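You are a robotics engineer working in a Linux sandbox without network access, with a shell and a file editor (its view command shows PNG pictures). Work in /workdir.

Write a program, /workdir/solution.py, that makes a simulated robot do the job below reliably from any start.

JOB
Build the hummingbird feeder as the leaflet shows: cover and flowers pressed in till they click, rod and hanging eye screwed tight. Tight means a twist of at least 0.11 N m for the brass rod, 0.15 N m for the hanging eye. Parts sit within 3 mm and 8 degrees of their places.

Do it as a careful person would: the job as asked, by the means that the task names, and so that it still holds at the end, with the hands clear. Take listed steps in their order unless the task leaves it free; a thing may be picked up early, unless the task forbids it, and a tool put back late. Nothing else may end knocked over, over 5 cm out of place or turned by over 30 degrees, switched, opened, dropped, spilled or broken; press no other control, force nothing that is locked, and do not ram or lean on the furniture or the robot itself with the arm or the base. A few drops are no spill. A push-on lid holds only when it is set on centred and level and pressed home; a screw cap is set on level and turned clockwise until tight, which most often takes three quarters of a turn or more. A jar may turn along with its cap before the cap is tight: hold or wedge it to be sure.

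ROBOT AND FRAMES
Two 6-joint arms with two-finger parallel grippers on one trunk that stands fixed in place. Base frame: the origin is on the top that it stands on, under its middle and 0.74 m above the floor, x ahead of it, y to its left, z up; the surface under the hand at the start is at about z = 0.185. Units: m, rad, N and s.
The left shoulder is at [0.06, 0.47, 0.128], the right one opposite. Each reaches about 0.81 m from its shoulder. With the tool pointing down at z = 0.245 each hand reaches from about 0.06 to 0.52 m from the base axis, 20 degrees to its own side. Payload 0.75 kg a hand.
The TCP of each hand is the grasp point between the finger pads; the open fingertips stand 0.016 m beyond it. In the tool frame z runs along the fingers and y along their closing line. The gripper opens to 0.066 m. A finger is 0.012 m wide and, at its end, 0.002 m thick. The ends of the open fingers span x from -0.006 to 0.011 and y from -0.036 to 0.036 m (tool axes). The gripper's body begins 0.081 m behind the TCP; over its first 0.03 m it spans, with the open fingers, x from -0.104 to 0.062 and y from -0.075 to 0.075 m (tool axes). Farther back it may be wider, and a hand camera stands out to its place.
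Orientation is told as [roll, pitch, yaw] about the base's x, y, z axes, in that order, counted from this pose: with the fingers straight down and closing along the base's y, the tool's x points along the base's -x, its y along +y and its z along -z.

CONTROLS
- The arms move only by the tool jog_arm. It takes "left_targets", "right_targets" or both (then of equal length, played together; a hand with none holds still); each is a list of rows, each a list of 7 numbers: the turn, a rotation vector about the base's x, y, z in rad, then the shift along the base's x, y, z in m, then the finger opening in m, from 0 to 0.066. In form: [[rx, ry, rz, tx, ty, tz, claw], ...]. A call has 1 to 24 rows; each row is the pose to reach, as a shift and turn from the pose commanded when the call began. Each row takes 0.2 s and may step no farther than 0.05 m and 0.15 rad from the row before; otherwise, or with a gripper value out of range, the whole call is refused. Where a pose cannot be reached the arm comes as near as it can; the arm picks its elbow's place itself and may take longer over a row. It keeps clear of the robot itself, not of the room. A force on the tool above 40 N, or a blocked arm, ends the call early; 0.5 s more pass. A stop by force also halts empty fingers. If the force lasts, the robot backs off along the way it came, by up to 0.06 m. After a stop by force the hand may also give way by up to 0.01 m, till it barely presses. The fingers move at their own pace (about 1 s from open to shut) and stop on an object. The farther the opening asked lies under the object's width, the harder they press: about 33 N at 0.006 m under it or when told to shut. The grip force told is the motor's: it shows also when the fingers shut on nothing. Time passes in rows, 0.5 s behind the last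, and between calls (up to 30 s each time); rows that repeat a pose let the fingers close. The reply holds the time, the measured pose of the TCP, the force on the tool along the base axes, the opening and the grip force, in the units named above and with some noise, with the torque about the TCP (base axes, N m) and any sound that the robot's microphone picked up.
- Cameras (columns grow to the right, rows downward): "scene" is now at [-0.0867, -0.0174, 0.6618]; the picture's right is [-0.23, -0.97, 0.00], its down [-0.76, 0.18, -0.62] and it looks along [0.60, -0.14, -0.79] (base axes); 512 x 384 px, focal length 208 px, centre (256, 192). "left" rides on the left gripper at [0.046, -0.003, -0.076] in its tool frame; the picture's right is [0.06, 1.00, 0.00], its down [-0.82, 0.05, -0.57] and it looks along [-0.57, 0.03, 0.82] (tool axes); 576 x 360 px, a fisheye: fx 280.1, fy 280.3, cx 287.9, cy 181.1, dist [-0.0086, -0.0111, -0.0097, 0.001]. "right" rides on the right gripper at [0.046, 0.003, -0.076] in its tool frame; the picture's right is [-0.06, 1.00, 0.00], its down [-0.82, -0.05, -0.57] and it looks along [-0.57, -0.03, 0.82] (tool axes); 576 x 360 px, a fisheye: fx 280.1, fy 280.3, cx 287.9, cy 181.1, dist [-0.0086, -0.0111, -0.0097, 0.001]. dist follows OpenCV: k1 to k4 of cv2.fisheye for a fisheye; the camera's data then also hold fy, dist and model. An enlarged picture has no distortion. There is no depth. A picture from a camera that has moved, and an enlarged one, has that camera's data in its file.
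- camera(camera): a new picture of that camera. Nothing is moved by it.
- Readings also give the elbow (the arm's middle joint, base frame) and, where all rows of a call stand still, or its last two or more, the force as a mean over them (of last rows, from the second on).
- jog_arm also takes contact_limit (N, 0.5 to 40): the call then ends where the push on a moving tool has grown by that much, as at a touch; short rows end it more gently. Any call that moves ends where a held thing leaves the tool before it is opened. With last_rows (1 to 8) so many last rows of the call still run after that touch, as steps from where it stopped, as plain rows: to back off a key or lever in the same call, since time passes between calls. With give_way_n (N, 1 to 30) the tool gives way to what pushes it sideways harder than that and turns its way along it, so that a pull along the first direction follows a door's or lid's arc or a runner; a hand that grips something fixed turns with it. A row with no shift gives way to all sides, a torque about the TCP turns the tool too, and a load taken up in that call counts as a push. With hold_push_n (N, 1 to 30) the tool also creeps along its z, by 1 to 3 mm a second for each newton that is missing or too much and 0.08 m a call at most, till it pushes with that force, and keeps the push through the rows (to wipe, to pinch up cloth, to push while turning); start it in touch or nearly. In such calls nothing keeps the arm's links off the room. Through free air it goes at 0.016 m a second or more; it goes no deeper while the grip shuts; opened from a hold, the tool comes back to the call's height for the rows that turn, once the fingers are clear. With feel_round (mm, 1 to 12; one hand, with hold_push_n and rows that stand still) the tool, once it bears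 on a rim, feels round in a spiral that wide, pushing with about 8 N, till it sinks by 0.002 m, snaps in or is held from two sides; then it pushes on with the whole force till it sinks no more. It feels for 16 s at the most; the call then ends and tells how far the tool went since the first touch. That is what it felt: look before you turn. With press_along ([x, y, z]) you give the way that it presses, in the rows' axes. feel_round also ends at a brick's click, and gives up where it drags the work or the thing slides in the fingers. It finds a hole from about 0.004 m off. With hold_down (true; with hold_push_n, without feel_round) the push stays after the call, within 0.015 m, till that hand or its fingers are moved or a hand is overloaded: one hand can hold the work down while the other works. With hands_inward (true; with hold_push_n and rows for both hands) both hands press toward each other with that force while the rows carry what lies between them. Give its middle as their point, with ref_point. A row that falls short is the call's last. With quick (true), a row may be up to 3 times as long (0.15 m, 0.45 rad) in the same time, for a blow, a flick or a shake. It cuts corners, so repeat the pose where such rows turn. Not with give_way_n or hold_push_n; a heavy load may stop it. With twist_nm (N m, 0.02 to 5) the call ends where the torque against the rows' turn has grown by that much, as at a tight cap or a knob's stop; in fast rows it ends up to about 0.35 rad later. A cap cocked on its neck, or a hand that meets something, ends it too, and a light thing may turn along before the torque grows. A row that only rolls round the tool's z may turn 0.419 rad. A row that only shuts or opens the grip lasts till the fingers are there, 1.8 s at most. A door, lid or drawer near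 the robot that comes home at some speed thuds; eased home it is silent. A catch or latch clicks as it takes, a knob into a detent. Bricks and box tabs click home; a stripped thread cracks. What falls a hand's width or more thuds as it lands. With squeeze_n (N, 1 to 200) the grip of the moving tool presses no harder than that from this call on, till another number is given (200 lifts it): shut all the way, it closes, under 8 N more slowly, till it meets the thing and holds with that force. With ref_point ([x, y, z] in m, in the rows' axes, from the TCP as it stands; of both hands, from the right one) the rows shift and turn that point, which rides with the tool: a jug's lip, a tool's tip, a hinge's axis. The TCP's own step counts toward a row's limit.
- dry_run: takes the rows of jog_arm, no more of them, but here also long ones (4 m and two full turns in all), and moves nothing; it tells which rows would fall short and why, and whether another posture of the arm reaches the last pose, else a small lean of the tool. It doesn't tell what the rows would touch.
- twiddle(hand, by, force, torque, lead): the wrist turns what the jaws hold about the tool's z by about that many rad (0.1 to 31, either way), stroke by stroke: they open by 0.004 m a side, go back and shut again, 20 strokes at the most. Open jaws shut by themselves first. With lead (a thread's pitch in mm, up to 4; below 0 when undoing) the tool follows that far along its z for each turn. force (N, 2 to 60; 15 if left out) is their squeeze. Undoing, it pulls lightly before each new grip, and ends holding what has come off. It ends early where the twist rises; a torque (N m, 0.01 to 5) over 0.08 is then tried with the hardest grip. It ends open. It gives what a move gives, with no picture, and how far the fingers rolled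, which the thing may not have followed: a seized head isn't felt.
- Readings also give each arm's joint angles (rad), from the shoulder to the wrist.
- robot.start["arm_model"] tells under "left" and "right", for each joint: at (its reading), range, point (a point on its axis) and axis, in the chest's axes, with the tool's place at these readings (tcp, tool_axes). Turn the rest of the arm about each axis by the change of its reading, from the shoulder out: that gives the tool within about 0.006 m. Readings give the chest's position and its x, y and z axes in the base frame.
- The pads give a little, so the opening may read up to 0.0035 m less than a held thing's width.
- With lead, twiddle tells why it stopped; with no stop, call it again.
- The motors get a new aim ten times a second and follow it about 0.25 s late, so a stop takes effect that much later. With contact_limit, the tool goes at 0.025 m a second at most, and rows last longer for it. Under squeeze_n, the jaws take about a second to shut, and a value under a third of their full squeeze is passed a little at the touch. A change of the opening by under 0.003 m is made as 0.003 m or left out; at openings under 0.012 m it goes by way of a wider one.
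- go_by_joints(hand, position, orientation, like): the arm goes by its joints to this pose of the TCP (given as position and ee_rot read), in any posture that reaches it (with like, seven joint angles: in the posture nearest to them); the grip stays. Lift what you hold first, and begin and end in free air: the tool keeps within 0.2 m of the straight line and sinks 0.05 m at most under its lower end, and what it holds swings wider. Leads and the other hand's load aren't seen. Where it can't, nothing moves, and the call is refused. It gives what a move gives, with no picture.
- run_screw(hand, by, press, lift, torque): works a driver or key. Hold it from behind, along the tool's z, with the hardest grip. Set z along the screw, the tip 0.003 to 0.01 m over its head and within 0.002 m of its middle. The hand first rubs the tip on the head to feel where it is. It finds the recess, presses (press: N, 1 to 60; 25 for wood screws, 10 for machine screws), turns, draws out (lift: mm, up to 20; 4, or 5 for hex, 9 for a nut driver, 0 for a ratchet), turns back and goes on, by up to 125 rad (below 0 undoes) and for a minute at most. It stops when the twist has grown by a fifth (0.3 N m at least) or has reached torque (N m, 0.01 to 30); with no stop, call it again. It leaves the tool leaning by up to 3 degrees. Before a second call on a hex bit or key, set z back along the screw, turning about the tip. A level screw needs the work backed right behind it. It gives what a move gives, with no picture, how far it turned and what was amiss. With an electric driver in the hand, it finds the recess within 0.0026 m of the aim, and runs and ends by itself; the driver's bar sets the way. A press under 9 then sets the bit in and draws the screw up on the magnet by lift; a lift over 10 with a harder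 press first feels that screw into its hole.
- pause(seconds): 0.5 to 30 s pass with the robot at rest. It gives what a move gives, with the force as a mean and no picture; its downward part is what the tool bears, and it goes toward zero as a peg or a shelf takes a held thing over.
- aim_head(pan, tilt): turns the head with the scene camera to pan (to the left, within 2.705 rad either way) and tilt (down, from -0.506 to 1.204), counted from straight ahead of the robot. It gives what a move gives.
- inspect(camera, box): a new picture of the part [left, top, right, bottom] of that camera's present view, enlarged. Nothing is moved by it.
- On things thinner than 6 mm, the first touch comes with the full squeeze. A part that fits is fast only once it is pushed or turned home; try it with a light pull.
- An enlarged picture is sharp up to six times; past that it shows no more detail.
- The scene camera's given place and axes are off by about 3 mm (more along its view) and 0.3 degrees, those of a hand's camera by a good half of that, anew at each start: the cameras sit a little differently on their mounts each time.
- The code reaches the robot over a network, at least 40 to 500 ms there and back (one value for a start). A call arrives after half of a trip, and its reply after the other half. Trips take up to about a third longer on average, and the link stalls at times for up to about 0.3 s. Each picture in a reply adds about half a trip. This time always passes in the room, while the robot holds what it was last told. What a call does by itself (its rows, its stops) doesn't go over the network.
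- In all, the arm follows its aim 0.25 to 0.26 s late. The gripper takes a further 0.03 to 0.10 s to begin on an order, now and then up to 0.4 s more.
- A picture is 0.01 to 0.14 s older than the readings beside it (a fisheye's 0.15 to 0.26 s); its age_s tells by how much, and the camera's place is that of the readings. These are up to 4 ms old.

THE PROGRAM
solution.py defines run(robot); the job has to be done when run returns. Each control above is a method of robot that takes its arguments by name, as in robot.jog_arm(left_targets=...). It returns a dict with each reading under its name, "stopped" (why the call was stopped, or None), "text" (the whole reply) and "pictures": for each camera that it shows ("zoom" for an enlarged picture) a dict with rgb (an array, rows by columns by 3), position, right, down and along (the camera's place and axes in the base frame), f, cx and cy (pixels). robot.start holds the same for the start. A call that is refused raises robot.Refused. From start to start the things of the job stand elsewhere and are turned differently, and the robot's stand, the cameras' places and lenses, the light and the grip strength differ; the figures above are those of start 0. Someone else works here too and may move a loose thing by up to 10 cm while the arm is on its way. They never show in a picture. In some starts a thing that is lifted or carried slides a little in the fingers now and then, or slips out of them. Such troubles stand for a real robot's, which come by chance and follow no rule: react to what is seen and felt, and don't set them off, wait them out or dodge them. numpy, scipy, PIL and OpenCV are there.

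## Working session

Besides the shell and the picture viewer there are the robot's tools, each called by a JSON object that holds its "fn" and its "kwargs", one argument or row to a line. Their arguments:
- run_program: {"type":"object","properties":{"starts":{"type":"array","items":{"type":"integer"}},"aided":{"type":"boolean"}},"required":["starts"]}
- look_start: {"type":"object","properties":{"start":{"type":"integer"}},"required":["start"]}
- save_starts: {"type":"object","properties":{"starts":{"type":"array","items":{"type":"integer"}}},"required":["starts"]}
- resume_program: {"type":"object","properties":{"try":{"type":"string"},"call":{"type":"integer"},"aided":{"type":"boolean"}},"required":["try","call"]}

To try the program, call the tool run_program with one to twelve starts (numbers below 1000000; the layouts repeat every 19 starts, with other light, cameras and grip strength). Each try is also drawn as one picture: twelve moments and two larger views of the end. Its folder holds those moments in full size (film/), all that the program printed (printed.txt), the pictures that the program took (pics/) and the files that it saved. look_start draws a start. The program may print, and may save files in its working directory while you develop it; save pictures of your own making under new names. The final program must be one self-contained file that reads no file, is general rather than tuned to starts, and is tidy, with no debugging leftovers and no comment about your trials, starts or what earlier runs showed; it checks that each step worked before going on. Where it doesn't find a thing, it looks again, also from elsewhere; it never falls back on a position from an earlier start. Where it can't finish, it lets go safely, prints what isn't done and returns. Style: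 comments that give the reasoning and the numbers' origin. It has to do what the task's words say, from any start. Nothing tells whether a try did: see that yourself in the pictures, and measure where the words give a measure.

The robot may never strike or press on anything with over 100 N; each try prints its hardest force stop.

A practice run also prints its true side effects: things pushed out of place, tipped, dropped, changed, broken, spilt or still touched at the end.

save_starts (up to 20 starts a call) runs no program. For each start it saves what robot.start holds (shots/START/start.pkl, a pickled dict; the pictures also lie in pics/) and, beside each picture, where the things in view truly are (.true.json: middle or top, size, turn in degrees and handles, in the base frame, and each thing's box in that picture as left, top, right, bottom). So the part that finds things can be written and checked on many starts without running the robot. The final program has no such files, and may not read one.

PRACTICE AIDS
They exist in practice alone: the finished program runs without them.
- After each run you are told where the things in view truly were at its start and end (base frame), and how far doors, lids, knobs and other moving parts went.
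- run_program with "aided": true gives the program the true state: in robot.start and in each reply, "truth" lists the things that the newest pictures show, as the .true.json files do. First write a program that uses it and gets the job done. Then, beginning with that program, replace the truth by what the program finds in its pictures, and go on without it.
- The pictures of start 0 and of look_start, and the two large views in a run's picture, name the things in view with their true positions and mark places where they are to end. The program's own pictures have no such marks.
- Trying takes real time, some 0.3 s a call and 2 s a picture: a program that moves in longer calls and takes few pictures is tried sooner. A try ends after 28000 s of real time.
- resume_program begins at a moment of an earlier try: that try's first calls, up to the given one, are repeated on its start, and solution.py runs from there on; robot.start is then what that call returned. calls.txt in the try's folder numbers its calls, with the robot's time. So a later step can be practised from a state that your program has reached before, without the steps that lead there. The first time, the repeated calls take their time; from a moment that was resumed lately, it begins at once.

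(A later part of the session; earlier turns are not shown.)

```bash
cd /workdir && cp -r src src_061 && cp solution.py tmp/solution_061.py && sed -n 1,620p solution.py
```

```text
"""Builds the hummingbird feeder in the leaflet's order: perch ring over the basin, cover pressed on,
three flowers pressed in, rod screwed tight, moat cup on its collar, eye screwed tight.

Each part is found by fitting its edges to enlarged pictures. The arms' readings are some degrees off,
so a held part and its seat are measured by the same hand camera, and the error drops out. Push fits are
checked by their click, threads by a light pull and by the twist, loose parts by a look. A step that
fails is tried again, after a new search for whatever was moved or has slipped away.
"""
import itertools

import cv2
import numpy as np
from scipy.spatial import ConvexHull
from scipy.spatial.transform import Rotation

# ----------------------------------------------------------------------------------------------
# Poses: 4 x 4 matrices in the base frame. Lengths are millimetres; only the calls use metres.
# ----------------------------------------------------------------------------------------------

UP = np.array([0.0, 0.0, 1.0])
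FINGERS_DOWN = np.diag([-1.0, 1.0, -1.0])
DEG = np.pi / 180


class Trouble(Exception):
    """A step did not work as it should. lost is a part that has to be sought again."""

    def __init__(self, text, lost=None):
        super().__init__(text)
        self.lost = lost


def norm(v):
    return float(np.linalg.norm(v))


def unit(v):
    return v / (np.linalg.norm(v, axis=-1, keepdims=True) + 1e-12)


def turn(vector):
    return Rotation.from_rotvec(vector).as_matrix()


def turn_between(a, b):
    """The least rotation vector that takes the unit vector a to b."""
    return unit(np.cross(a, b)) * np.arccos(np.clip(a @ b, -1, 1))


def pose(place=(0, 0, 0), axes=np.eye(3)):
    result = np.eye(4)
    result[:3, :3], result[:3, 3] = axes, place
    return result


def inverse(a):
    return pose(-a[:3, :3].T @ a[:3, 3], a[:3, :3].T)


def carry(a, points):
    return np.asarray(points, float) @ a[:3, :3].T + a[:3, 3]


def shifted(a, by):
    return pose(a[:3, 3] + by, a[:3, :3])


def turned(a, vector, about):
    return pose(about + turn(vector) @ (a[:3, 3] - about), turn(vector) @ a[:3, :3])


def spun(a, angle):
    return a @ pose(axes=turn(UP * angle))


def difference(a, b):
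    """The shift and the rotation vector that lead from pose a to pose b."""
    return b[:3, 3] - a[:3, 3], Rotation.from_matrix(b[:3, :3] @ a[:3, :3].T).as_rotvec()


def between(a, b, share):
    shift, vector = difference(a, b)
    return pose(a[:3, 3] + share * shift, turn(share * vector) @ a[:3, :3])


def lean_of(a):
    """The angle between a part's axis and the vertical."""
    return float(np.arccos(np.clip(a[2, 2], -1, 1)))


def upright(a):
    """The same place and heading, with the axis set vertical."""
    return turned(a, turn_between(a[:3, 2], UP), a[:3, 3])


def tool_axes(heading, tilt):
    """The tool with its fingers tilted from straight down toward the heading, camera behind."""
    return Rotation.from_euler("ZY", [heading, -tilt]).as_matrix() @ FINGERS_DOWN


def camera_pose(data):
    return pose(1000 * np.asarray(data["position"], float),
                Rotation.from_matrix(np.array([data["right"], data["down"], data["along"]]).T).as_matrix())


# ----------------------------------------------------------------------------------------------
# The parts, as edges to look for and as solids that hide edges. A part's origin is the middle
# of its foot, its z runs up its axis.
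# ----------------------------------------------------------------------------------------------


def circle(radius, z, x=0.0, y=0.0, middle=0.0, span=2 * np.pi, count=None):
    """Points of a level circle or arc, each with its tangent."""
    count = count or int(min(90, 10 + 1.6 * radius) * span / (2 * np.pi)) + 1
    a = middle + span * ((np.arange(count) + 0.5) / count - 0.5)
    return np.c_[x + radius * np.cos(a), y + radius * np.sin(a), z + 0 * a, -np.sin(a), np.cos(a), 0 * a]


def line(start, end, count):
    start, end = np.array(start, float), np.array(end, float)
    return np.c_[np.linspace(start, end, count), np.tile(unit(end - start), (count, 1))]


def around(radius, count):
    return [(radius * np.cos(a), radius * np.sin(a)) for a in 2 * np.pi * np.arange(count) / count]


def wire(middle, radius):
    """Points of a round wire's skin, 15 degrees apart round its middle line, each with its normal."""
    first = unit(np.cross(middle[:, 3:], (0.3, 0.5, 0.8)))
    normals = np.vstack([x * first + y * np.cross(middle[:, 3:], first) for x, y in around(1, 24)])
    return np.c_[np.tile(middle[:, :3], (24, 1)) + radius * normals, normals]


class Shape:
    """What shows: creases, which are fixed edges, sides, which are upright cylinders (radius,
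    bottom, top, x, y), and wires. What hides: tubes (inner, outer, bottom, top, x, y) and balls
    (middles, radius); veils are clear tubes, which only take the colour from other parts.
    spin is the turn after which the part looks the same, 0 for a round one."""

    def __init__(self, name, colour, creases, sides=(), wires=(), tubes=(), veils=(), balls=None, spin=0.0):
        self.name, self.colour, self.balls, self.spin = name, colour, balls, spin
        self.creases, self.skin = np.vstack(creases), np.vstack([np.zeros((0, 6)), *wires])
        self.sides = [(*side, 0.0, 0.0)[:5] for side in sides]
        self.tubes, self.veils = ([(*tube, 0.0, 0.0)[:6] for tube in kind] for kind in (tubes, veils))
        self.points = points = self.edges(np.array([1e3, 0, 1e3]))[:, :3]
        self.height = points[:, 2].max()
        self.radius = np.linalg.norm(points[:, :2], axis=1).max()
        self.middle = np.array([0, 0, self.height / 2])
        self.hull = np.array([(x, y, z) for x, y in around(1.04 * self.radius, 12) for z in (0, self.height)])
        self.size = np.linalg.norm(points - self.middle, axis=1).max()

    def edges(self, eye):
        """The creases and the outlines as they show from the eye, in the part's frame."""
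        found = [self.creases]
        for radius, bottom, top, x, y in self.sides:
            toward = np.arctan2(eye[1] - y, eye[0] - x)
            half = np.arccos(min(1.0, radius / (np.hypot(eye[0] - x, eye[1] - y) + 1e-9)))
            for a in (toward - half, toward + half):
                foot = (x + radius * np.cos(a), y + radius * np.sin(a))
                found.append(line((*foot, bottom + 0.7), (*foot, top - 0.7), int(3 + (top - bottom) / 3)))
        rays = unit(self.skin[:, :3] - eye)
        grazed = abs((rays * self.skin[:, 3:]).sum(1)) < 0.11
        return np.vstack(found + [np.c_[self.skin[grazed, :3], np.cross(rays[grazed], self.skin[grazed, 3:])]])

    def hides(self, points, eye, own=False):
        """Which points have one of the solids, shrunk by 0.3 mm, between them and the eye."""
        way, hidden = eye - points, np.zeros(len(points), bool)
        flat = (way[:, :2] ** 2).sum(1) + 1e-9
        rise = np.where(abs(way[:, 2]) < 1e-6, 1e-6, way[:, 2])
        for inner, outer, bottom, top, x, y in self.tubes + ([] if own else self.veils):
            start = points[:, :2] - (x, y)
            nearest = -(start * way[:, :2]).sum(1) / flat
            miss = (start ** 2).sum(1) / flat - nearest ** 2
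            within = np.sqrt(np.maximum((outer - 0.3) ** 2 / flat - miss, 0))
            bore = np.sqrt(np.maximum((inner + 0.3) ** 2 / flat - miss, 0)) * (inner > 0)
            a, b = (bottom + 0.3 - points[:, 2]) / rise, (top - 0.3 - points[:, 2]) / rise
            enter = np.maximum(np.maximum(np.minimum(a, b), nearest - within), 0)
            leave = np.minimum(np.minimum(np.maximum(a, b), nearest + within), 1)
            hidden |= (leave > enter) & ~((enter > nearest - bore) & (leave < nearest + bore))
        if self.balls:
            middles, radius = self.balls
            to = middles - points[:, None]
            ahead = (to * unit(way)[:, None]).sum(2).clip(0)
            hidden |= ((to ** 2).sum(2) - ahead ** 2).min(1, initial=1e3) < (radius - 0.3) ** 2
        return hidden


class Group:
    """Parts that are fast to one another, seen as one shape in the frame of the first."""

    def __init__(self, members):
        self.members, first = members, members[0][0]
        self.name, self.colour, self.spin = first.name, None, first.spin
        self.radius, self.middle, self.size = first.radius, first.middle, first.size

    def edges(self, eye):
        found = [(local, shape.edges(carry(inverse(local), eye))) for shape, local in self.members]
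        return np.vstack([np.c_[carry(local, edges[:, :3]), edges[:, 3:] @ local[:3, :3].T] for local, edges in found])

    def hides(self, points, eye, own=False):
        return np.any([shape.hides(carry(inverse(local), points), carry(inverse(local), eye), own)
                       for shape, local in self.members], axis=0)


class Block:
    """A convex body, such as a piece of a gripper."""

    def __init__(self, corners, margin=0.0):
        hull = ConvexHull(corners)
        self.corners = corners[hull.vertices]
        self.faces = np.unique(hull.equations.round(6), axis=0) - [0, 0, 0, margin]

    def gap(self, points):
        """The distance to the nearest point; beside an edge it is reckoned a little short."""
        return (points @ self.faces[:, :3].T + self.faces[:, 3]).max(1).min(initial=1e3)

    def hides(self, points, eye):
        start = points @ self.faces[:, :3].T + self.faces[:, 3]
        slope = (eye - points) @ self.faces[:, :3].T
        share = -start / np.where(abs(slope) < 1e-9, 1e-9, slope)
        return np.where(slope < 0, share, 0).max(1).clip(0) < np.where(slope >= 0, share, 1).min(1).clip(None, 1)


def gripper_blocks(width, margin=0.0):
    """Both fingers, each widening from 12 x 2 mm at its end to 55 x 19 mm, and the body."""
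    sections = (16, (-4, 8), (0, 2)), (-45, (-22, 33), (2, 21)), (-75, (-22, 28), (2, 21))
    fingers = [[(x, side * (width / 2 + y), z) for z, xs, ys in sections for x in xs for y in ys] for side in (1, -1)]
    body = list(itertools.product((-104, 62), (-75, 75), (-81, -180)))
    return [Block(np.array(corners, float), margin) for corners in (*fingers, body)]


# The sizes are measured in enlarged pictures from the hand cameras.
PORTS = around(48, 3)
BASIN = Shape("basin", None,
              [circle(68.6, 36.6), circle(66.4, 36.6), circle(76, 4.8), circle(76, 6.7), circle(70, 6.7),
               circle(8, 4.6), circle(2.1, 65), circle(3, 58.2)],
              sides=[(8, 6, 55), (3, 58, 64), (70, 8, 34)], tubes=[(70, 76, 4.8, 6.7), (0, 3, 58, 64.3)],
              veils=[(66.4, 69, 0, 36.6)])
RING = Shape("perch ring", "red", [circle(radius, z) for radius in (71.2, 75) for z in (0, 13.3)],
             wires=[wire(circle(96.1, 25.5), 2.95)] + [wire(line((*a, 11), (*b, 22), 8), 2.5)
                                                      for a, b in zip(around(78, 4), around(92, 4))],
             tubes=[(71.2, 75, 0, 13.3), (94, 98.2, 23.5, 27.5)], spin=np.pi / 2)
COVER = Shape("cover", "red",
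              [circle(74, 0), circle(74, 12), circle(17, 12), circle(17, 30), circle(8.6, 30)]
              + [circle(radius, 14, *port) for port in PORTS for radius in (11, 6.1)],
              sides=[(17, 12, 30), (74, 0, 12)], tubes=[(8.6, 74, 0, 12), (8.6, 17, 11, 30)], spin=2 * np.pi / 3)
FLOWER = Shape("flower", "yellow",
               [circle(1.6, 19.7), circle(3.5, 0)]
               + [circle(radius, z, x, y, np.arctan2(y, x), 2.2)
                  for radius, out, z in ((6.3, 7.7, 13.2), (6.5, 8, 22), (5.45, 6.5, 23)) for x, y in around(out, 6)],
               sides=[(4.5, 1, 10)] + [(6.4, 15, 21, *petal) for petal in around(7.9, 6)],
               tubes=[(8, 12.5, 18, 22), (0, 9, 13, 19.8), (0, 4.5, 1, 14)]
               + [(0, 6.55, 13, 19.8, *petal) for petal in around(7.7, 6)], spin=np.pi / 3)
ROD = Shape("brass rod", "brass",
            [circle(10.7, 0), circle(9.4, 19), circle(4, 19), circle(9, 66.5), circle(9, 69.7), circle(3, 69.7),
             circle(3, 94), circle(2, 103)],
            sides=[(10.8, 0, 18), (4, 19, 66.5), (3, 69.7, 94)],
            tubes=[(0, 10.7, 0, 18), (0, 4, 0, 67), (0, 9, 66.5, 69.7), (0, 3, 0, 102)])
MOAT = Shape("moat cup", "red", [circle(24, 0), circle(24, 23), circle(21.1, 23), circle(7, 26), circle(3.55, 26)],
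             sides=[(24, 0, 23), (7, 5, 26)], tubes=[(21.1, 24, 0, 23), (3.55, 24, 0, 3), (3.55, 7, 0, 26)])
LOOP = circle(12.8, 0, count=64)[:, [0, 2, 1, 3, 5, 4]] + [0, 0, 30.1, 0, 0, 0]
EYE = Shape("hanging eye", "brass", [circle(10.7, 0, count=40), circle(10.7, 14.6), circle(9.2, 16, count=40)],
            sides=[(10.8, 0, 15)], wires=[wire(LOOP[::2], 2.15)], tubes=[(0, 10.7, 0, 14.6), (0, 9.2, 0, 16)],
            balls=(LOOP[:, :3], 2.15), spin=np.pi)
# The leaflet stands on a board that leans back toward the robot, on a plate with two ribs.
BOARD = np.vstack([line((-58, -208, 263), (-58, 208, 263), 40)]
                  + [line((-58, y, 263), (97, y, 3), 25) for y in (-208, 208)])
LEAFLET = Shape("leaflet", None,
                [BOARD[:40], line((-99, -207, 3), (-99, 207, 3), 40)]
                + [line((-99, y, 3), (60, y, 3), 25) for y in (-207, 207)]
                + [line((-87, y, 5), (-30, y, 200), 25) for y in (-125, 125)])


# ----------------------------------------------------------------------------------------------
# Seeing: a part's pose is the one at which its edges lie on the picture's edges.
# ----------------------------------------------------------------------------------------------


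def colour_mask(rgb, colour):
    """By ratios, and loosely, as the colour cast varies: wood may pass for yellow."""
    red, green, blue = cv2.GaussianBlur(rgb.astype(np.float32), (0, 0), 0.8).transpose(2, 0, 1) + 1
    is_red = (green < 0.62 * red) & (green - blue < 0.4 * (red - green)) & (red > 40)
    is_yellow = (blue < 0.66 * green) & (green - blue > 0.5 * (red - green)) & (red > 50)
    # Brass mirrors the red parts beside it.
    return {"red": is_red, "yellow": is_yellow, "brass": is_yellow | (blue < 0.55 * red) & (red > 30)}[colour]


class Picture:
    """An enlarged picture, which has no distortion."""

    def __init__(self, data, arm, screens):
        self.rgb, self.arm, self.screens = np.asarray(data["rgb"]), arm, screens
        self.focal, self.centre = data["f"], np.array([data["cx"], data["cy"]]) - 0.5
        self.smooth = cv2.GaussianBlur(self.rgb.astype(np.float32), (0, 0), 0.8)
        self.given = camera_pose(data)
        self.fields = {}
        if arm:
            self.joints = arm.backward(self.given @ inverse(arm.mount))

    @property
    def tool(self):
        return self.arm.forward(self.joints + self.arm.offset)

    @property
    def pose(self):
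        return self.tool @ self.arm.mount if self.arm else self.given

    def doubt(self, place, across):
        """How far a resting part may seem off its place: across, in height (mm), in lean (rad)."""
        lean = 0.005
        if self.arm:
< truncated lines 313-362 >
...       profile += cv2.remap(self.smooth, at.astype(np.float32), None, cv2.INTER_LINEAR,
                                 borderMode=cv2.BORDER_REPLICATE) / 3
        slope = np.linalg.norm(profile[:, 2:] - profile[:, :-2], axis=2)
        before, here, after, steps = slope[:, :-2], slope[:, 1:-1], slope[:, 2:], steps[2:-2]
        merit = ((here >= after) & (here > before) & (here > 2.5)) * np.sqrt(here.clip(0, 15))
        merit = merit * np.exp(-2 * (steps / (reach + 1)) ** 2)
        if reach > 3:
            return np.where(merit.any(1), merit @ steps / (merit.sum(1) + 1e-9), np.nan)
        best = np.arange(len(pixels)), merit.argmax(1)
        nudge = 0.25 * (before - after)[best] / np.minimum((before - 2 * here + after)[best], -1e-6)
        return np.where(merit[best] > 0, steps[best[1]] + nudge, np.nan)


class Sight:
    """A part as one picture shows it. match is the share of its unhidden edge that was found."""

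    def __init__(self, shape, picture, local, spread, match, shown):
        self.shape, self.picture, self.local = shape, picture, local
        self.spread, self.match, self.shown = spread, match, shown

    @property
    def pose(self):
        return self.picture.pose @ self.local


def screens_in(picture, others):
    """What may hide a part, each with the step from the camera's frame into its own."""
    camera = picture.pose
    return picture.screens + [(shape, inverse(place) @ camera) for shape, place in others]


def fit(shape, picture, guess, doubt, others=(), widest=12):
    """Gauss-Newton steps from a guess, with edges sought ever nearer, down to 2 pixels.
    doubt holds how far the guess may be off: across, in height (mm) and in lean (rad)."""
    camera, screens = picture.pose, screens_in(picture, others)
    weights = 1 / np.array([doubt[0], doubt[0], doubt[1], doubt[2], doubt[2], doubt[2]]) ** 2
    prior = np.diag(weights)
    prior[3:, 3:] += np.outer(guess[:3, 2], guess[:3, 2]) * (10 - weights[5])
    now, normal = guess, prior
    for reach in np.r_[np.geomspace(widest, 2, widest + 2), 2]:
        points, pixels, normals = picture.outline(shape, inverse(camera) @ now, screens)
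        inside = picture.holds(pixels)
        if inside.sum() < 12:
            return Sight(shape, picture, inverse(camera) @ now, np.linalg.inv(prior), 0.0, 0.0)
        points, pixels, normals = points[inside], pixels[inside], normals[inside]
        offsets = picture.edge_offsets(pixels, normals, round(reach))
        found, offsets = ~np.isnan(offsets), np.nan_to_num(offsets)
        rates = np.c_[picture.focal * normals, -((pixels - picture.centre) * normals).sum(1)] / points[:, 2:]
        rates = rates @ camera[:3, :3].T
        rates = np.c_[rates, np.cross(carry(camera, points) - now[:3, 3], rates)]
        trust = found / (1 + (offsets / (0.3 * reach)) ** 2) ** 2 / (0.3 * reach) ** 2
        normal = prior + rates.T @ (trust[:, None] * rates)
        step = np.linalg.solve(normal, rates.T @ (trust * offsets) + prior @ np.concatenate(difference(now, guess)))
        now = pose(now[:3, 3] + step[:3], turn(step[3:]) @ now[:3, :3])
    # An edge counts as found within a pixel, or within the 0.15 mm to which the sizes are known.
    good = found & (abs(offsets) < max(1.0, 0.15 * picture.focal / points[:, 2].mean()))
    field = picture.field(shape.colour, 0.5)[tuple(np.round(pixels[:, ::-1]).astype(int).T)]
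    good &= (field * doubled(normals)).sum(1) > 0.1
    whole = len(picture.outline(shape, inverse(camera) @ now, [])[0])
    return Sight(shape, picture, inverse(camera) @ now, np.linalg.inv(normal), good.mean(), len(good) / whole)


def doubled(normals):
    return np.c_[normals[:, 0] ** 2 - normals[:, 1] ** 2, 2 * normals[:, 0] * normals[:, 1]]


def ticks(span, step, most):
    """0, and to either side of it up to so many values, about a step apart, within the span."""
    count = min(int(span / step), most)
    return np.arange(-count, count + 1) * span / (count + 0.5)


def spins(shape, guess, step=4):
    """The guess, spun all round in steps that move the part's rim by about so many mm."""
    return [spun(guess, angle) for angle in ticks(shape.spin / 2, step / shape.radius, 12)]


def variations(shape, guess, heights, leans, twists=(0,)):
    middle = carry(guess, shape.middle)
    return [shifted(turned(spun(guess, twist), guess[:3, :2] @ (x, y), middle), UP * height)
            for height, x, y, twist in itertools.product(heights, leans, leans, twists)]


def hunt(shape, picture, guesses, reach, others=(), keep=3):
    """Slides each guess over a level square of that reach, and gives the poses whose edges
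    agree best with the picture's."""
    camera, screens, ranked = picture.pose, screens_in(picture, others), []
    scale = picture.focal / max(carry(inverse(camera), guesses[0][:3, 3])[2], 30)
    step = max(reach / 14, 2 / scale)
    field = picture.field(shape.colour, max(1.0, 0.6 * step * scale))
    steps = step * np.arange(-round(reach / step), round(reach / step) + 1)
    shifts = np.array([(x, y, 0) for x in steps for y in steps])
    for guess in guesses:
        points, _, normals = picture.outline(shape, inverse(camera) @ guess, screens)
        if len(points) < 12:
            continue
        pixels = picture.pixels(points + (shifts @ camera[:3, :3])[:, None])
        met = cv2.remap(field, pixels.astype(np.float32), None, cv2.INTER_LINEAR)
        scores = (met * doubled(normals)).sum((1, 2)) / (len(points) + 30)
        grid = scores.reshape(len(steps), -1).astype(np.float32)
        peaks = np.flatnonzero(grid >= cv2.dilate(grid, np.ones((3, 3))))
        ranked += [(scores[i], shifted(guess, shifts[i])) for i in peaks[np.argsort(-scores[peaks])[:keep]]]
    return sorted(ranked, key=lambda entry: -entry[0])[:keep]


def locate(shape, picture, guesses, reach, doubt, others=(), any_spin=True):
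    """The best sight of a part within reach of one of the guesses."""
    guess, rim = guesses[0], 1 / shape.size
    guesses = [varied for guess in guesses
               for varied in variations(shape, guess, ticks(doubt[1], 4, 2), ticks(doubt[2], 3 * rim, 2))]
    starts = [place for _, place in hunt(shape, picture, guesses, reach, others, keep=2)]
    if any_spin and shape.spin:
        starts = [best for place in starts for _, best in hunt(shape, picture, spins(shape, place), 3, others, 1)]
    # Glints on brass can lead a fit away from a start that is good already, hence the narrow ones.
    best = max((fit(shape, picture, place, doubt, others, widest) for place in [guess] + starts for widest in (12, 4)),
               key=lambda sight: sight.match)
    # A fit can catch on a neighbouring edge. A start some 2 mm further along may free it.
    while 0.25 < best.match < 0.85:
        near = variations(shape, best.pose, ticks(min(doubt[1], 3), 2, 1), ticks(min(doubt[2], 3 * rim), rim, 1),
                          ticks(min(shape.spin, 3 / shape.radius), 1e-3, 1))
        before = best.match
        best = max([best] + [fit(shape, picture, place, doubt, others, 5)
                             for _, place in hunt(shape, picture, near, 3, others)], key=lambda sight: sight.match)
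        if best.match < before + 0.03:
            break
    return best


def patches(picture):
    """Rays to the patches whose yellow is clearly fuller than the wood's: flowers and brass."""
    _, green, blue = picture.smooth.transpose(2, 0, 1) + 4
    fullness = (1 - blue / green) * (green > 25)
    mask = cv2.GaussianBlur(np.float32(fullness > np.percentile(fullness, 95) + 0.07), (0, 0), 2.5) > 0.3
    _, _, extents, middles = cv2.connectedComponentsWithStats(np.uint8(mask))
    return picture.rays(middles[1:][extents[1:, cv2.CC_STAT_AREA] > 80])


def scan(shape, picture, middle, reach, guesses, others, doubt=None):
    """Sights of a part within a square of the table, lying as one of the guesses does at the origin."""
    camera, found = picture.pose, []
    if shape.colour in ("yellow", "brass"):
        heights = np.array([carry(guess, shape.middle)[2] for guess in guesses])
        for ray in patches(picture):
            spots = (camera[:3, 3] + np.outer(heights - camera[2, 3], ray / ray[2])) * (1, 1, 0)
            if ray[2] < 0 and abs(spots[0] - middle)[:2].max() < reach + 42:
                found += hunt(shape, picture, list(map(shifted, guesses, spots)), 6 + 0.4 * shape.size, keep=4)
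    else:
        steps, ranked = 80 * np.arange(-(reach // 80), reach // 80 + 1), []
        for spot in itertools.product(middle[0] + steps, middle[1] + steps, [0]):
            if np.all(abs(picture.pixels(carry(inverse(camera), spot)) / picture.rgb.shape[1::-1] - 0.5) < 0.6):
                ranked += hunt(shape, picture, [shifted(guess, spot) for guess in guesses], 42, keep=2)
        for score, place in sorted(ranked, key=lambda entry: -entry[0]):
            if len(found) < 4 and all(norm(place[:3, 3] - other[:3, 3]) > 15 for _, other in found):
                found.append((score, place))
    return [locate(shape, picture, [place], 4, doubt or picture.doubt(place, 5), others) for _, place in found]

# ----------------------------------------------------------------------------------------------
# The arms. Joints here: waist, upper arm's elevation, elbow's bend, forearm roll, wrist pitch,
# wrist roll.
# ----------------------------------------------------------------------------------------------

OPEN = 66.0
WRIST_TO_TOOL = np.array([[0.0, 0, 1], [0, 1, 0], [-1, 0, 0]])
# A joint rests SAG short of its command under the arm's weight, and friction lets it stop up to
# SLACK to either side of that (rad): the middle and half the gap of where it stops coming from
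# above and from below. The shoulder's grow with the wrist's reach, by the second row for each metre.
SAG = np.array([[0.0, -3, -5.5, 0, 0, 0], [0, 57, 0, 0, 0, 0]]) * 1e-3
SLACK = np.array([[2.5, 6, 7, 1.5, 2.8, 3], [0, 29, 0, 0, 0, 0]]) * 1e-3
# N m a radian, from the torque readings while the tool is pressed on the table.
STIFFNESS = np.array([150.0, 300, 450, 63, 200, 30])
# The ranges of arm_model in these joints. The elbow stays bent and the wrist unstraightened,
# as the arm loses a freedom there.
LOWEST = np.array([-3.0, 0.17, 0.2, -2.9, 0.15, -3.0])
HIGHEST = np.array([3.0, 3.1, 2.85, 2.9, 2.17, 3.0])
# Kept free in plans, for the joints' offsets (up to 6 degrees) and for later corrections.
SPARE = np.array([0.1, 0.08, 0.28, 0.2, 0.12, 0.15])


class Arm:
    """One arm. Poses given to it and told by it are true ones, as far as it is calibrated."""

    def __init__(self, robot, side):
        self.robot, self.side = robot, side
        start = robot.start
        model = start["arm_model"][side]
        points = 1000 * np.array(model["point"] + [model["tcp"]])
        self.shoulder = points[1] + 1000 * np.array(start["chest position"])
        self.links = [norm(points[b] - points[a]) for a, b in ((1, 3), (3, 5), (5, 7))]
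        self.offset, self.bias = np.zeros(6), np.zeros(6)
        self.opening, self.in_step, self.board = OPEN, False, np.zeros((0, 3))
        self.held, self.grip, self.source, self.clicked = None, None, None, False
        self.take(start)
        self.command = self.joints
        self.mount = inverse(self.forward(self.joints)) @ camera_pose(start["pictures"][side])
        # The joints' zeros may each be some degrees off, but in such a way that the TCP is
        # only some millimetres off.
        rates = self.rates(np.array([0.0, 1.1, 1.3, 0.0, 1.3, 0.0]))[:3]
        self.certainty = np.diag(1 / (np.array([1.5, 1.5, 2, 3, 3, 3]) * DEG) ** 2) + rates.T @ rates / 4.0 ** 2

    def forward(self, joints):
        waist, upper, bend = joints[:3]
        angles = np.array([upper, upper - bend])
        out, up = self.links[:2] @ np.cos(angles), self.links[:2] @ np.sin(angles)
        axes = (Rotation.from_euler("ZY", [waist, bend - upper])
                * Rotation.from_euler("XYX", joints[3:])).as_matrix() @ WRIST_TO_TOOL
        return pose(self.shoulder + [out * np.cos(waist), out * np.sin(waist), up] + self.links[2] * axes[:, 2], axes)

    def backward(self, tool):
        first, second, hand = self.links
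        wrist = tool[:3, 3] - hand * tool[:3, 2] - self.shoulder
        waist = np.arctan2(wrist[1], wrist[0])
        bend = np.arccos(np.clip((wrist @ wrist - first ** 2 - second ** 2) / (2 * first * second), -1, 1))
        upper = (np.arctan2(wrist[2], norm(wrist[:2]))
                 + np.arctan2(second * np.sin(bend), first + second * np.cos(bend)))
        m = Rotation.from_euler("ZY", [waist, bend - upper]).as_matrix().T @ tool[:3, :3] @ WRIST_TO_TOOL.T
        return np.array([waist, upper, bend, np.arctan2(m[1, 0], -m[2, 0]),
                         np.arccos(np.clip(m[0, 0], -1, 1)), np.arctan2(m[0, 1], m[0, 2])])

    def rates(self, joints):
        """The tool's shift and turn for each radian of each joint."""
        here = self.forward(joints)
        return np.array([np.concatenate(difference(here, self.forward(joints + step)))
                         for step in 1e-6 * np.eye(6)]).T * 1e6

    def reaches(self, tool, spare=1.0):
        joints = self.backward(tool)
        return (np.all(joints - self.offset > LOWEST + spare * SPARE)
                and np.all(joints - self.offset < HIGHEST - spare * SPARE) and self.elbow_room(joints) > 15 * spare)

    def elbow_room(self, joints):
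        """The gap between the leaflet's board and the links, taken as rows of balls. The upper arm
        runs 0.2 rad above the line to the elbow and then hooks down to it."""
        upper, lower = joints[1], joints[1] - joints[2]
        above, to_elbow, onward = (np.array([np.cos(joints[0]) * np.cos(a), np.sin(joints[0]) * np.cos(a), np.sin(a)])
                                   for a in (upper + 0.2, upper, lower))
        lengths = np.linspace(0, 300, 11)
        elbow = self.shoulder + self.links[0] * to_elbow
        balls = np.vstack([self.shoulder + np.outer(lengths, above), elbow + np.outer(lengths, onward)])
        radii = np.r_[[35] * 11, 65, [45] * 10]
        return (np.linalg.norm(balls[:, None] - self.board, axis=2) - radii[:, None]).min(initial=1e3)

    def strain(self, tool):
        """A cost for a rolled wrist and a stretched elbow, which make small moves inexact. With the
        elbow bent by under 0.65 rad, friction alone can read as the 40 N that stop a move."""
        joints = self.backward(tool)
        return 4 * max(0, 0.9 - joints[2]) ** 2 + 0.3 * joints[3] ** 2 + 0.08 * joints[5] ** 2

    def within_reach(self, tool):
        """The pose, drawn toward the shoulder as far as needed."""
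        for _ in range(60):
            if self.backward(tool)[2] > LOWEST[2] + 0.1:
                break
            tool = shifted(tool, 5 * unit((self.shoulder - tool[:3, 3]) * (1, 1, 0)))
        return tool

    def heading_to(self, place):
        return np.arctan2(place[1] - self.shoulder[1], place[0] - self.shoulder[0])

    def distance_to(self, place):
```

{"fn": "run_program", "kwargs": {
  "starts": [210,211,213,215,216,217,218,219,221,222,224,227],
  "aided": false
}}

```text
start 210: the program ran to its end; ended at 928 s after 574 calls; force stops 0; side effects: none; picture: runs/061_start210/film.png
truly, at the start (base frame, m): nectar basin middle [0.478, 0.047, 0.033], turned 71.0 degrees; perch ring middle [0.408, -0.211, 0.02], turned 91.0 degrees; ant moat cup middle [0.573, -0.149, 0.018], turned 91.0 degrees; feeder cover middle [0.427, 0.292, 0.02], turned 86.0 degrees; flower port middle [0.582, 0.222, 0.019], turned 86.0 degrees; flower port middle [0.586, 0.282, 0.019], turned 86.0 degrees; flower port middle [0.493, 0.394, 0.017], turned -99.0 degrees; brass rod middle [0.577, -0.221, 0.057], turned 91.0 degrees; hanging eye middle [0.577, -0.281, 0.029], turned 91.0 degrees; feeder leaflet middle [0.18, 0.04, 0.133], turned 90.0 degrees; perch tray middle [0.458, -0.21, 0.007], turned 91.0 degrees; flower tray middle [0.466, 0.29, 0.009], turned 86.0 degrees
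truly, at the end (base frame, m): nectar basin middle [0.41, -0.215, 0.038], turned 31.0 degrees; perch ring middle [0.41, -0.215, 0.026], turned 56.0 degrees; ant moat cup middle [0.411, -0.215, 0.146], turned 101.0 degrees; feeder cover middle [0.41, -0.215, 0.048], turned 69.0 degrees; flower port middle [0.455, -0.233, 0.049], turned 25.0 degrees; flower port middle [0.403, -0.168, 0.049], turned 9.0 degrees; flower port middle [0.373, -0.245, 0.049], turned 169.0 degrees; brass rod middle [0.41, -0.215, 0.115], turned 78.0 degrees; hanging eye middle [0.41, -0.215, 0.183], turned 25.0 degrees; breakfast plate middle [0.255, -0.73, 0.196], turned 180.0 degrees; flower tray middle [0.466, 0.29, 0.009], turned 86.0 degrees; perch tray middle [0.459, -0.21, 0.007], turned 91.0 degrees
The feeder is built.

start 211: the simulator could not run this start; take another

start 213: the program ran to its end; ended at 1100 s after 586 calls; force stops 5, the hardest at 51 N; side effects: none; picture: runs/061_start213/film.png
truly, at the start (base frame, m): nectar basin middle [0.172, 0.009, 0.033], turned -4.0 degrees; perch ring middle [0.018, -0.215, 0.02], turned 91.0 degrees; ant moat cup middle [0.182, -0.151, 0.018], turned 91.0 degrees; feeder cover middle [0.027, 0.245, 0.02], turned 91.0 degrees; flower port middle [0.188, 0.188, 0.019], turned 91.0 degrees; flower port middle [0.187, 0.248, 0.019], turned 91.0 degrees; flower port middle [0.214, 0.341, 0.017], turned 87.0 degrees; brass rod middle [0.187, -0.223, 0.057], turned 91.0 degrees; hanging eye middle [0.188, -0.283, 0.029], turned 91.0 degrees; perch tray middle [0.068, -0.213, 0.007], turned 91.0 degrees; flower tray middle [0.067, 0.245, 0.009], turned 91.0 degrees
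truly, at the end (base frame, m): nectar basin middle [0.174, 0.005, 0.033], turned -4.0 degrees; perch ring middle [0.174, 0.004, 0.021], turned 65.0 degrees; ant moat cup middle [0.182, -0.151, 0.018], turned 91.0 degrees; feeder cover middle [0.174, 0.005, 0.043], turned 69.0 degrees; flower port middle [0.218, -0.012, 0.044], turned 69.0 degrees; flower port middle [0.166, 0.052, 0.044], turned 69.0 degrees; flower port middle [0.132, 0.335, 0.015], turned -106.0 degrees; brass rod middle [0.187, -0.223, 0.057], turned 91.0 degrees; hanging eye middle [0.188, -0.283, 0.029], turned 91.0 degrees; flower tray middle [0.077, 0.25, 0.009], turned 95.0 degrees; perch tray middle [0.068, -0.213, 0.007], turned 91.0 degrees
Trying to press in a flower: the flower isn't where it should be.
Trying to press in a flower: the left arm was stopped: stopped in row 9 (left hand): the force on the tool passed its limit at 48 N (the readings are from after the stop); the commanded pose is now the measured one.
Trying to press in a flower: the fingers didn't shut on the flower.
Trying to press in a flower: the left arm was stopped: stopped in row 9 (left hand): the force on the tool passed its limit at 47 N (the readings are from after the stop); the commanded pose is now the measured one.
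Trying to press in a flower: the fingers didn't shut on the flower.
Trying to press in a flower: the fingers didn't shut on the flower.
Trying to press in a flower: the fingers didn't shut on the flower.
Trying to press in a flower: the left arm was stopped: stopped in row 8 (left hand): the force on the tool passed its limit at 51 N (the readings are from after the stop); the commanded pose is now the measured one.
Not done: press in a flower; set the rod on; screw the rod tight; put on the moat cup; set the eye on; screw the eye tight.

start 215: the program ran to its end; ended at 1014 s after 604 calls; force stops 0; side effects: none; picture: runs/061_start215/film.png
truly, at the start (base frame, m): nectar basin middle [0.532, -0.008, 0.033], turned 102.0 degrees; perch ring middle [0.415, -0.245, 0.02], turned 90.0 degrees; ant moat cup middle [0.58, -0.186, 0.018], turned 90.0 degrees; feeder cover middle [0.422, 0.24, 0.02], turned 91.0 degrees; flower port middle [0.583, 0.184, 0.019], turned 91.0 degrees; flower port middle [0.582, 0.244, 0.019], turned 91.0 degrees; flower port middle [0.574, 0.34, 0.017], turned 48.0 degrees; brass rod middle [0.583, -0.258, 0.057], turned 90.0 degrees; hanging eye middle [0.582, -0.318, 0.029], turned 90.0 degrees; breakfast plate middle [0.255, -0.78, 0.196], turned 180.0 degrees; berry bowl middle [0.295, -0.985, 0.208], turned 180.0 degrees
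truly, at the end (base frame, m): nectar basin middle [0.412, -0.243, 0.038], turned 70.0 degrees; perch ring middle [0.412, -0.244, 0.026], turned 62.0 degrees; ant moat cup middle [0.413, -0.243, 0.146], turned 87.0 degrees; feeder cover middle [0.412, -0.243, 0.048], turned 59.0 degrees; flower port middle [0.454, -0.268, 0.049], turned -30.0 degrees; flower port middle [0.413, -0.195, 0.049], turned -11.0 degrees; flower port middle [0.37, -0.266, 0.049], turned -20.0 degrees; brass rod middle [0.412, -0.243, 0.115], turned 109.0 degrees; hanging eye middle [0.412, -0.243, 0.183], turned 14.0 degrees; breakfast plate middle [0.255, -0.78, 0.196], turned 180.0 degrees; perch tray middle [0.465, -0.245, 0.007], turned 90.0 degrees; flower tray middle [0.461, 0.241, 0.009], turned 91.0 degrees
Trying to put on the moat cup: the moat cup isn't where it should be.
The feeder is built.

start 216: the simulator could not run this start; take another

start 217: the program ran to its end; ended at 1004 s after 628 calls; force stops 0; side effects: none; picture: runs/061_start217/film.png
truly, at the start (base frame, m): nectar basin middle [0.498, -0.035, 0.033], turned -171.0 degrees; perch ring middle [0.42, -0.27, 0.02], turned 91.0 degrees; ant moat cup middle [0.583, -0.206, 0.018], turned 91.0 degrees; feeder cover middle [0.435, 0.245, 0.02], turned 90.0 degrees; flower port middle [0.595, 0.185, 0.019], turned 90.0 degrees; flower port middle [0.595, 0.245, 0.019], turned 90.0 degrees; flower port middle [0.524, 0.387, 0.012], turned -161.0 degrees; brass rod middle [0.588, -0.278, 0.057], turned 91.0 degrees; hanging eye middle [0.589, -0.338, 0.029], turned 91.0 degrees; feeder leaflet middle [0.179, -0.003, 0.133], turned 88.0 degrees; perch tray middle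 [0.47, -0.269, 0.007], turned 91.0 degrees; flower tray middle [0.475, 0.245, 0.009], turned 90.0 degrees
truly, at the end (base frame, m): nectar basin middle [0.416, -0.27, 0.038], turned 148.0 degrees; perch ring middle [0.416, -0.269, 0.026], turned 82.0 degrees; ant moat cup middle [0.416, -0.27, 0.146], turned 97.0 degrees; feeder cover middle [0.416, -0.27, 0.048], turned 58.0 degrees; flower port middle [0.457, -0.295, 0.049], turned 33.0 degrees; flower port middle [0.417, -0.222, 0.049], turned 9.0 degrees; flower port middle [0.374, -0.293, 0.049], turned 100.0 degrees; brass rod middle [0.416, -0.27, 0.115], turned 100.0 degrees; hanging eye middle [0.416, -0.27, 0.183], turned 15.0 degrees; breakfast plate middle [0.255, -0.78, 0.196], turned 180.0 degrees; perch tray middle [0.469, -0.269, 0.007], turned 91.0 degrees; flower tray middle [0.474, 0.245, 0.009], turned 90.0 degrees
Trying to put on the perch ring: the basin isn't where it should be.
The feeder is built.

start 218: the program ran to its end; ended at 992 s after 565 calls; force stops 0; side effects: none; picture: runs/061_start218/film.png
truly, at the start (base frame, m): nectar basin middle [0.564, 0.014, 0.033], turned -180.0 degrees; perch ring middle [0.41, -0.254, 0.02], turned 89.0 degrees; ant moat cup middle [0.576, -0.197, 0.018], turned 89.0 degrees; feeder cover middle [0.432, 0.267, 0.02], turned 93.0 degrees; flower port middle [0.595, 0.216, 0.019], turned 93.0 degrees; flower port middle [0.592, 0.276, 0.019], turned 93.0 degrees; flower port middle [0.586, 0.403, 0.01], turned 11.0 degrees; brass rod middle [0.578, -0.269, 0.057], turned 89.0 degrees; hanging eye middle [0.577, -0.329, 0.029], turned 89.0 degrees; feeder leaflet middle [0.179, 0.052, 0.133], turned 90.0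 degrees; perch tray middle [0.46, -0.255, 0.007], turned 89.0 degrees; flower tray middle [0.472, 0.269, 0.009], turned 93.0 degrees
truly, at the end (base frame, m): nectar basin middle [0.409, -0.257, 0.038], turned 130.0 degrees; perch ring middle [0.409, -0.258, 0.026], turned 61.0 degrees; ant moat cup middle [0.41, -0.257, 0.146], turned 89.0 degrees; feeder cover middle [0.409, -0.257, 0.048], turned 59.0 degrees; flower port middle [0.45, -0.281, 0.049], turned 20.0 degrees; flower port middle [0.41, -0.209, 0.049], turned -18.0 degrees; flower port middle [0.367, -0.28, 0.049], turned 159.0 degrees; brass rod middle [0.409, -0.257, 0.115], turned 109.0 degrees; hanging eye middle [0.409, -0.257, 0.183], turned 14.0 degrees; breakfast plate middle [0.255, -0.73, 0.196], turned 180.0 degrees; perch tray middle [0.46, -0.255, 0.007], turned 89.0 degrees; flower tray middle [0.472, 0.269, 0.009], turned 93.0 degrees
The feeder is built.

start 219: the program ran to its end; ended at 976 s after 599 calls; force stops 0; side effects: none; picture: runs/061_start219/film.png
truly, at the start (base frame, m): nectar basin middle [0.466, 0.003, 0.033], turned -72.0 degrees; perch ring middle [0.421, -0.247, 0.02], turned 83.0 degrees; ant moat cup middle [0.593, -0.208, 0.018], turned 83.0 degrees; feeder cover middle [0.441, 0.305, 0.02], turned 90.0 degrees; flower port middle [0.601, 0.246, 0.019], turned 90.0 degrees; flower port middle [0.601, 0.306, 0.019], turned 90.0 degrees; flower port middle [0.62, 0.369, 0.017], turned 39.0 degrees; brass rod middle [0.586, -0.28, 0.057], turned 83.0 degrees; hanging eye middle [0.579, -0.339, 0.029], turned 83.0 degrees; feeder leaflet middle [0.179, 0.05, 0.133], turned 89.0 degrees; perch tray middle [0.471, -0.253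, 0.007], turned 83.0 degrees; flower tray middle [0.481, 0.306, 0.009], turned 90.0 degrees
truly, at the end (base frame, m): nectar basin middle [0.421, -0.244, 0.038], turned -114.0 degrees; perch ring middle [0.42, -0.244, 0.026], turned 32.0 degrees; ant moat cup middle [0.42, -0.244, 0.146], turned 82.0 degrees; feeder cover middle [0.421, -0.244, 0.048], turned 59.0 degrees; flower port middle [0.462, -0.269, 0.049], turned 18.0 degrees; flower port middle [0.422, -0.196, 0.049], turned 0.0 degrees; flower port middle [0.379, -0.268, 0.049], turned -80.0 degrees; brass rod middle [0.421, -0.244, 0.115], turned 102.0 degrees; hanging eye middle [0.421, -0.244, 0.183], turned 35.0 degrees; breakfast plate middle [0.255, -0.73, 0.196], turned 180.0 degrees; flower tray middle [0.481, 0.305, 0.009], turned 90.0 degrees; perch tray middle [0.471, -0.253, 0.007], turned 83.0 degrees
The feeder is built.

start 221: the program ran to its end; ended at 1016 s after 602 calls; force stops 0; side effects: none; picture: runs/061_start221/film.png
truly, at the start (base frame, m): nectar basin middle [0.468, 0.004, 0.033], turned 79.0 degrees; perch ring middle [0.414, -0.249, 0.02], turned 89.0 degrees; ant moat cup middle [0.58, -0.191, 0.018], turned 89.0 degrees; feeder cover middle [0.434, 0.258, 0.02], turned 89.0 degrees; flower port middle [0.592, 0.194, 0.019], turned 89.0 degrees; flower port middle [0.593, 0.254, 0.019], turned 89.0 degrees; flower port middle [0.538, 0.352, 0.017], turned -88.0 degrees; brass rod middle [0.582, -0.263, 0.057], turned 89.0 degrees; hanging eye middle [0.581, -0.323, 0.029], turned 89.0 degrees; breakfast plate middle [0.255, -0.78, 0.196], turned 180.0 degrees; feeder leaflet middle [0.182, -0.035, 0.133], turned 90.0 degrees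; flower tray middle [0.474, 0.257, 0.009], turned 89.0 degrees; berry bowl middle [0.295, -0.985, 0.208], turned 180.0 degrees; perch tray middle [0.464, -0.25, 0.007], turned 89.0 degrees
truly, at the end (base frame, m): nectar basin middle [0.413, -0.251, 0.038], turned 36.0 degrees; perch ring middle [0.414, -0.252, 0.026], turned 34.0 degrees; ant moat cup middle [0.414, -0.252, 0.146], turned 88.0 degrees; feeder cover middle [0.413, -0.251, 0.048], turned 57.0 degrees; flower port middle [0.454, -0.277, 0.049], turned 16.0 degrees; flower port middle [0.416, -0.203, 0.049], turned -14.0 degrees; flower port middle [0.371, -0.273, 0.049], turned 156.0 degrees; brass rod middle [0.413, -0.251, 0.115], turned 108.0 degrees; hanging eye middle [0.413, -0.251, 0.183], turned 12.0 degrees; breakfast plate middle [0.255, -0.78, 0.196], turned 180.0 degrees; perch tray middle [0.465, -0.25, 0.007], turned 89.0 degrees; flower tray middle [0.474, 0.257, 0.009], turned 89.0 degrees
Trying to press on the cover: the fingers didn't shut on the cover.
The feeder is built.

start 222: the program ran to its end; ended at 970 s after 580 calls; force stops 0; side effects: none; picture: runs/061_start222/film.png
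truly, at the start (base frame, m): nectar basin middle [0.474, -0.035, 0.033], turned 106.0 degrees; perch ring middle [0.444, -0.293, 0.02], turned 92.0 degrees; ant moat cup middle [0.607, -0.229, 0.018], turned 92.0 degrees; feeder cover middle [0.431, 0.253, 0.02], turned 88.0 degrees; flower port middle [0.589, 0.188, 0.019], turned 88.0 degrees; flower port middle [0.591, 0.248, 0.019], turned 88.0 degrees; flower port middle [0.539, 0.339, 0.017], turned 107.0 degrees; brass rod middle [0.612, -0.3, 0.057], turned 92.0 degrees; hanging eye middle [0.614, -0.36, 0.029], turned 92.0 degrees; breakfast plate middle [0.255, -0.78, 0.196], turned 180.0 degrees; berry bowl middle [0.295, -0.985, 0.208], turned 180.0 degrees; flower tray middle [0.471, 0.251, 0.009], turned 88.0 degrees; feeder leaflet middle [0.2, -0.105, 0.133], turned 89.0 degrees
truly, at the end (base frame, m): nectar basin middle [0.442, -0.29, 0.038], turned 55.0 degrees; perch ring middle [0.443, -0.291, 0.026], turned 55.0 degrees; ant moat cup middle [0.442, -0.29, 0.146], turned 92.0 degrees; feeder cover middle [0.442, -0.29, 0.048], turned 50.0 degrees; flower port middle [0.479, -0.321, 0.049], turned -40.0 degrees; flower port middle [0.45, -0.243, 0.049], turned -20.0 degrees; flower port middle [0.397, -0.307, 0.049], turned 21.0 degrees; brass rod middle [0.442, -0.29, 0.115], turned 101.0 degrees; hanging eye middle [0.442, -0.29, 0.183], turned 17.0 degrees; breakfast plate middle [0.255, -0.78, 0.196], turned 180.0 degrees; perch tray middle [0.495, -0.29, 0.007], turned 92.0 degrees; flower tray middle [0.47, 0.252, 0.009], turned 88.0 degrees; feeder leaflet middle [0.2, -0.105, 0.133], turned 89.0 degrees
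Trying to put on the perch ring: the basin isn't where it should be.
The feeder is built.

start 224: the program ran to its end; ended at 1120 s after 630 calls; force stops 0; side effects: none; picture: runs/061_start224/film.png
truly, at the start (base frame, m): nectar basin middle [0.518, -0.047, 0.033], turned -76.0 degrees; perch ring middle [0.425, -0.317, 0.02], turned 99.0 degrees; ant moat cup middle [0.579, -0.232, 0.018], turned 99.0 degrees; feeder cover middle [0.433, 0.203, 0.02], turned 93.0 degrees; flower port middle [0.596, 0.151, 0.019], turned 93.0 degrees; flower port middle [0.593, 0.211, 0.019], turned 93.0 degrees; flower port middle [0.624, 0.39, 0.012], turned -9.0 degrees; brass rod middle [0.593, -0.302, 0.057], turned 99.0 degrees; hanging eye middle [0.602, -0.362, 0.029], turned 99.0 degrees; feeder leaflet middle [0.18, -0.01, 0.133], turned 90.0 degrees; perch tray middle [0.474, -0.309, 0.007], turned 99.0 degrees
truly, at the end (base frame, m): nectar basin middle [0.43, -0.319, 0.038], turned -108.0 degrees; perch ring middle [0.429, -0.319, 0.026], turned 72.0 degrees; ant moat cup middle [0.43, -0.318, 0.146], turned 89.0 degrees; feeder cover middle [0.43, -0.319, 0.048], turned 47.0 degrees; flower port middle [0.464, -0.352, 0.049], turned 77.0 degrees; flower port middle [0.441, -0.272, 0.049], turned -3.0 degrees; flower port middle [0.384, -0.332, 0.049], turned -152.0 degrees; brass rod middle [0.43, -0.319, 0.115], turned 103.0 degrees; hanging eye middle [0.43, -0.319, 0.183], turned 16.0 degrees; perch tray middle [0.475, -0.31, 0.007], turned 99.0 degrees; breakfast plate middle [0.255, -0.78, 0.196], turned 180.0 degrees; flower tray middle [0.473, 0.205, 0.009], turned 93.0 degrees
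The feeder is built.

start 227: the program ran to its end; ended at 996 s after 653 calls; force stops 0; side effects: none; picture: runs/061_start227/film.png
truly, at the start (base frame, m): nectar basin middle [0.476, 0.061, 0.033], turned 12.0 degrees; perch ring middle [0.418, -0.22, 0.02], turned 86.0 degrees; ant moat cup middle [0.587, -0.172, 0.018], turned 86.0 degrees; feeder cover middle [0.425, 0.292, 0.02], turned 92.0 degrees; flower port middle [0.587, 0.237, 0.019], turned 92.0 degrees; flower port middle [0.585, 0.297, 0.019], turned 92.0 degrees; flower port middle [0.545, 0.374, 0.017], turned 158.0 degrees; brass rod middle [0.585, -0.244, 0.057], turned 86.0 degrees; hanging eye middle [0.58, -0.304, 0.029], turned 86.0 degrees; breakfast plate middle [0.255, -0.73, 0.196], turned 180.0 degrees; berry bowl middle [0.295, -0.935, 0.208], turned 180.0 degrees; flower tray middle [0.465, 0.294, 0.009], turned 92.0 degrees; feeder leaflet middle [0.18, -0.031, 0.133], turned 90.0 degrees
truly, at the end (base frame, m): nectar basin middle [0.411, -0.23, 0.038], turned -36.0 degrees; perch ring middle [0.411, -0.229, 0.026], turned 48.0 degrees; ant moat cup middle [0.411, -0.229, 0.146], turned 87.0 degrees; feeder cover middle [0.411, -0.23, 0.048], turned 66.0 degrees; flower port middle [0.455, -0.249, 0.049], turned 26.0 degrees; flower port middle [0.406, -0.182, 0.049], turned 15.0 degrees; flower port middle [0.373, -0.258, 0.049], turned 66.0 degrees; brass rod middle [0.411, -0.23, 0.115], turned 79.0 degrees; hanging eye middle [0.411, -0.23, 0.183], turned 20.0 degrees; breakfast plate middle [0.255, -0.73, 0.196], turned 180.0 degrees; flower tray middle [0.464, 0.294, 0.009], turned 92.0 degrees; perch tray middle [0.468, -0.224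, 0.007], turned 86.0 degrees
The feeder is built.
```

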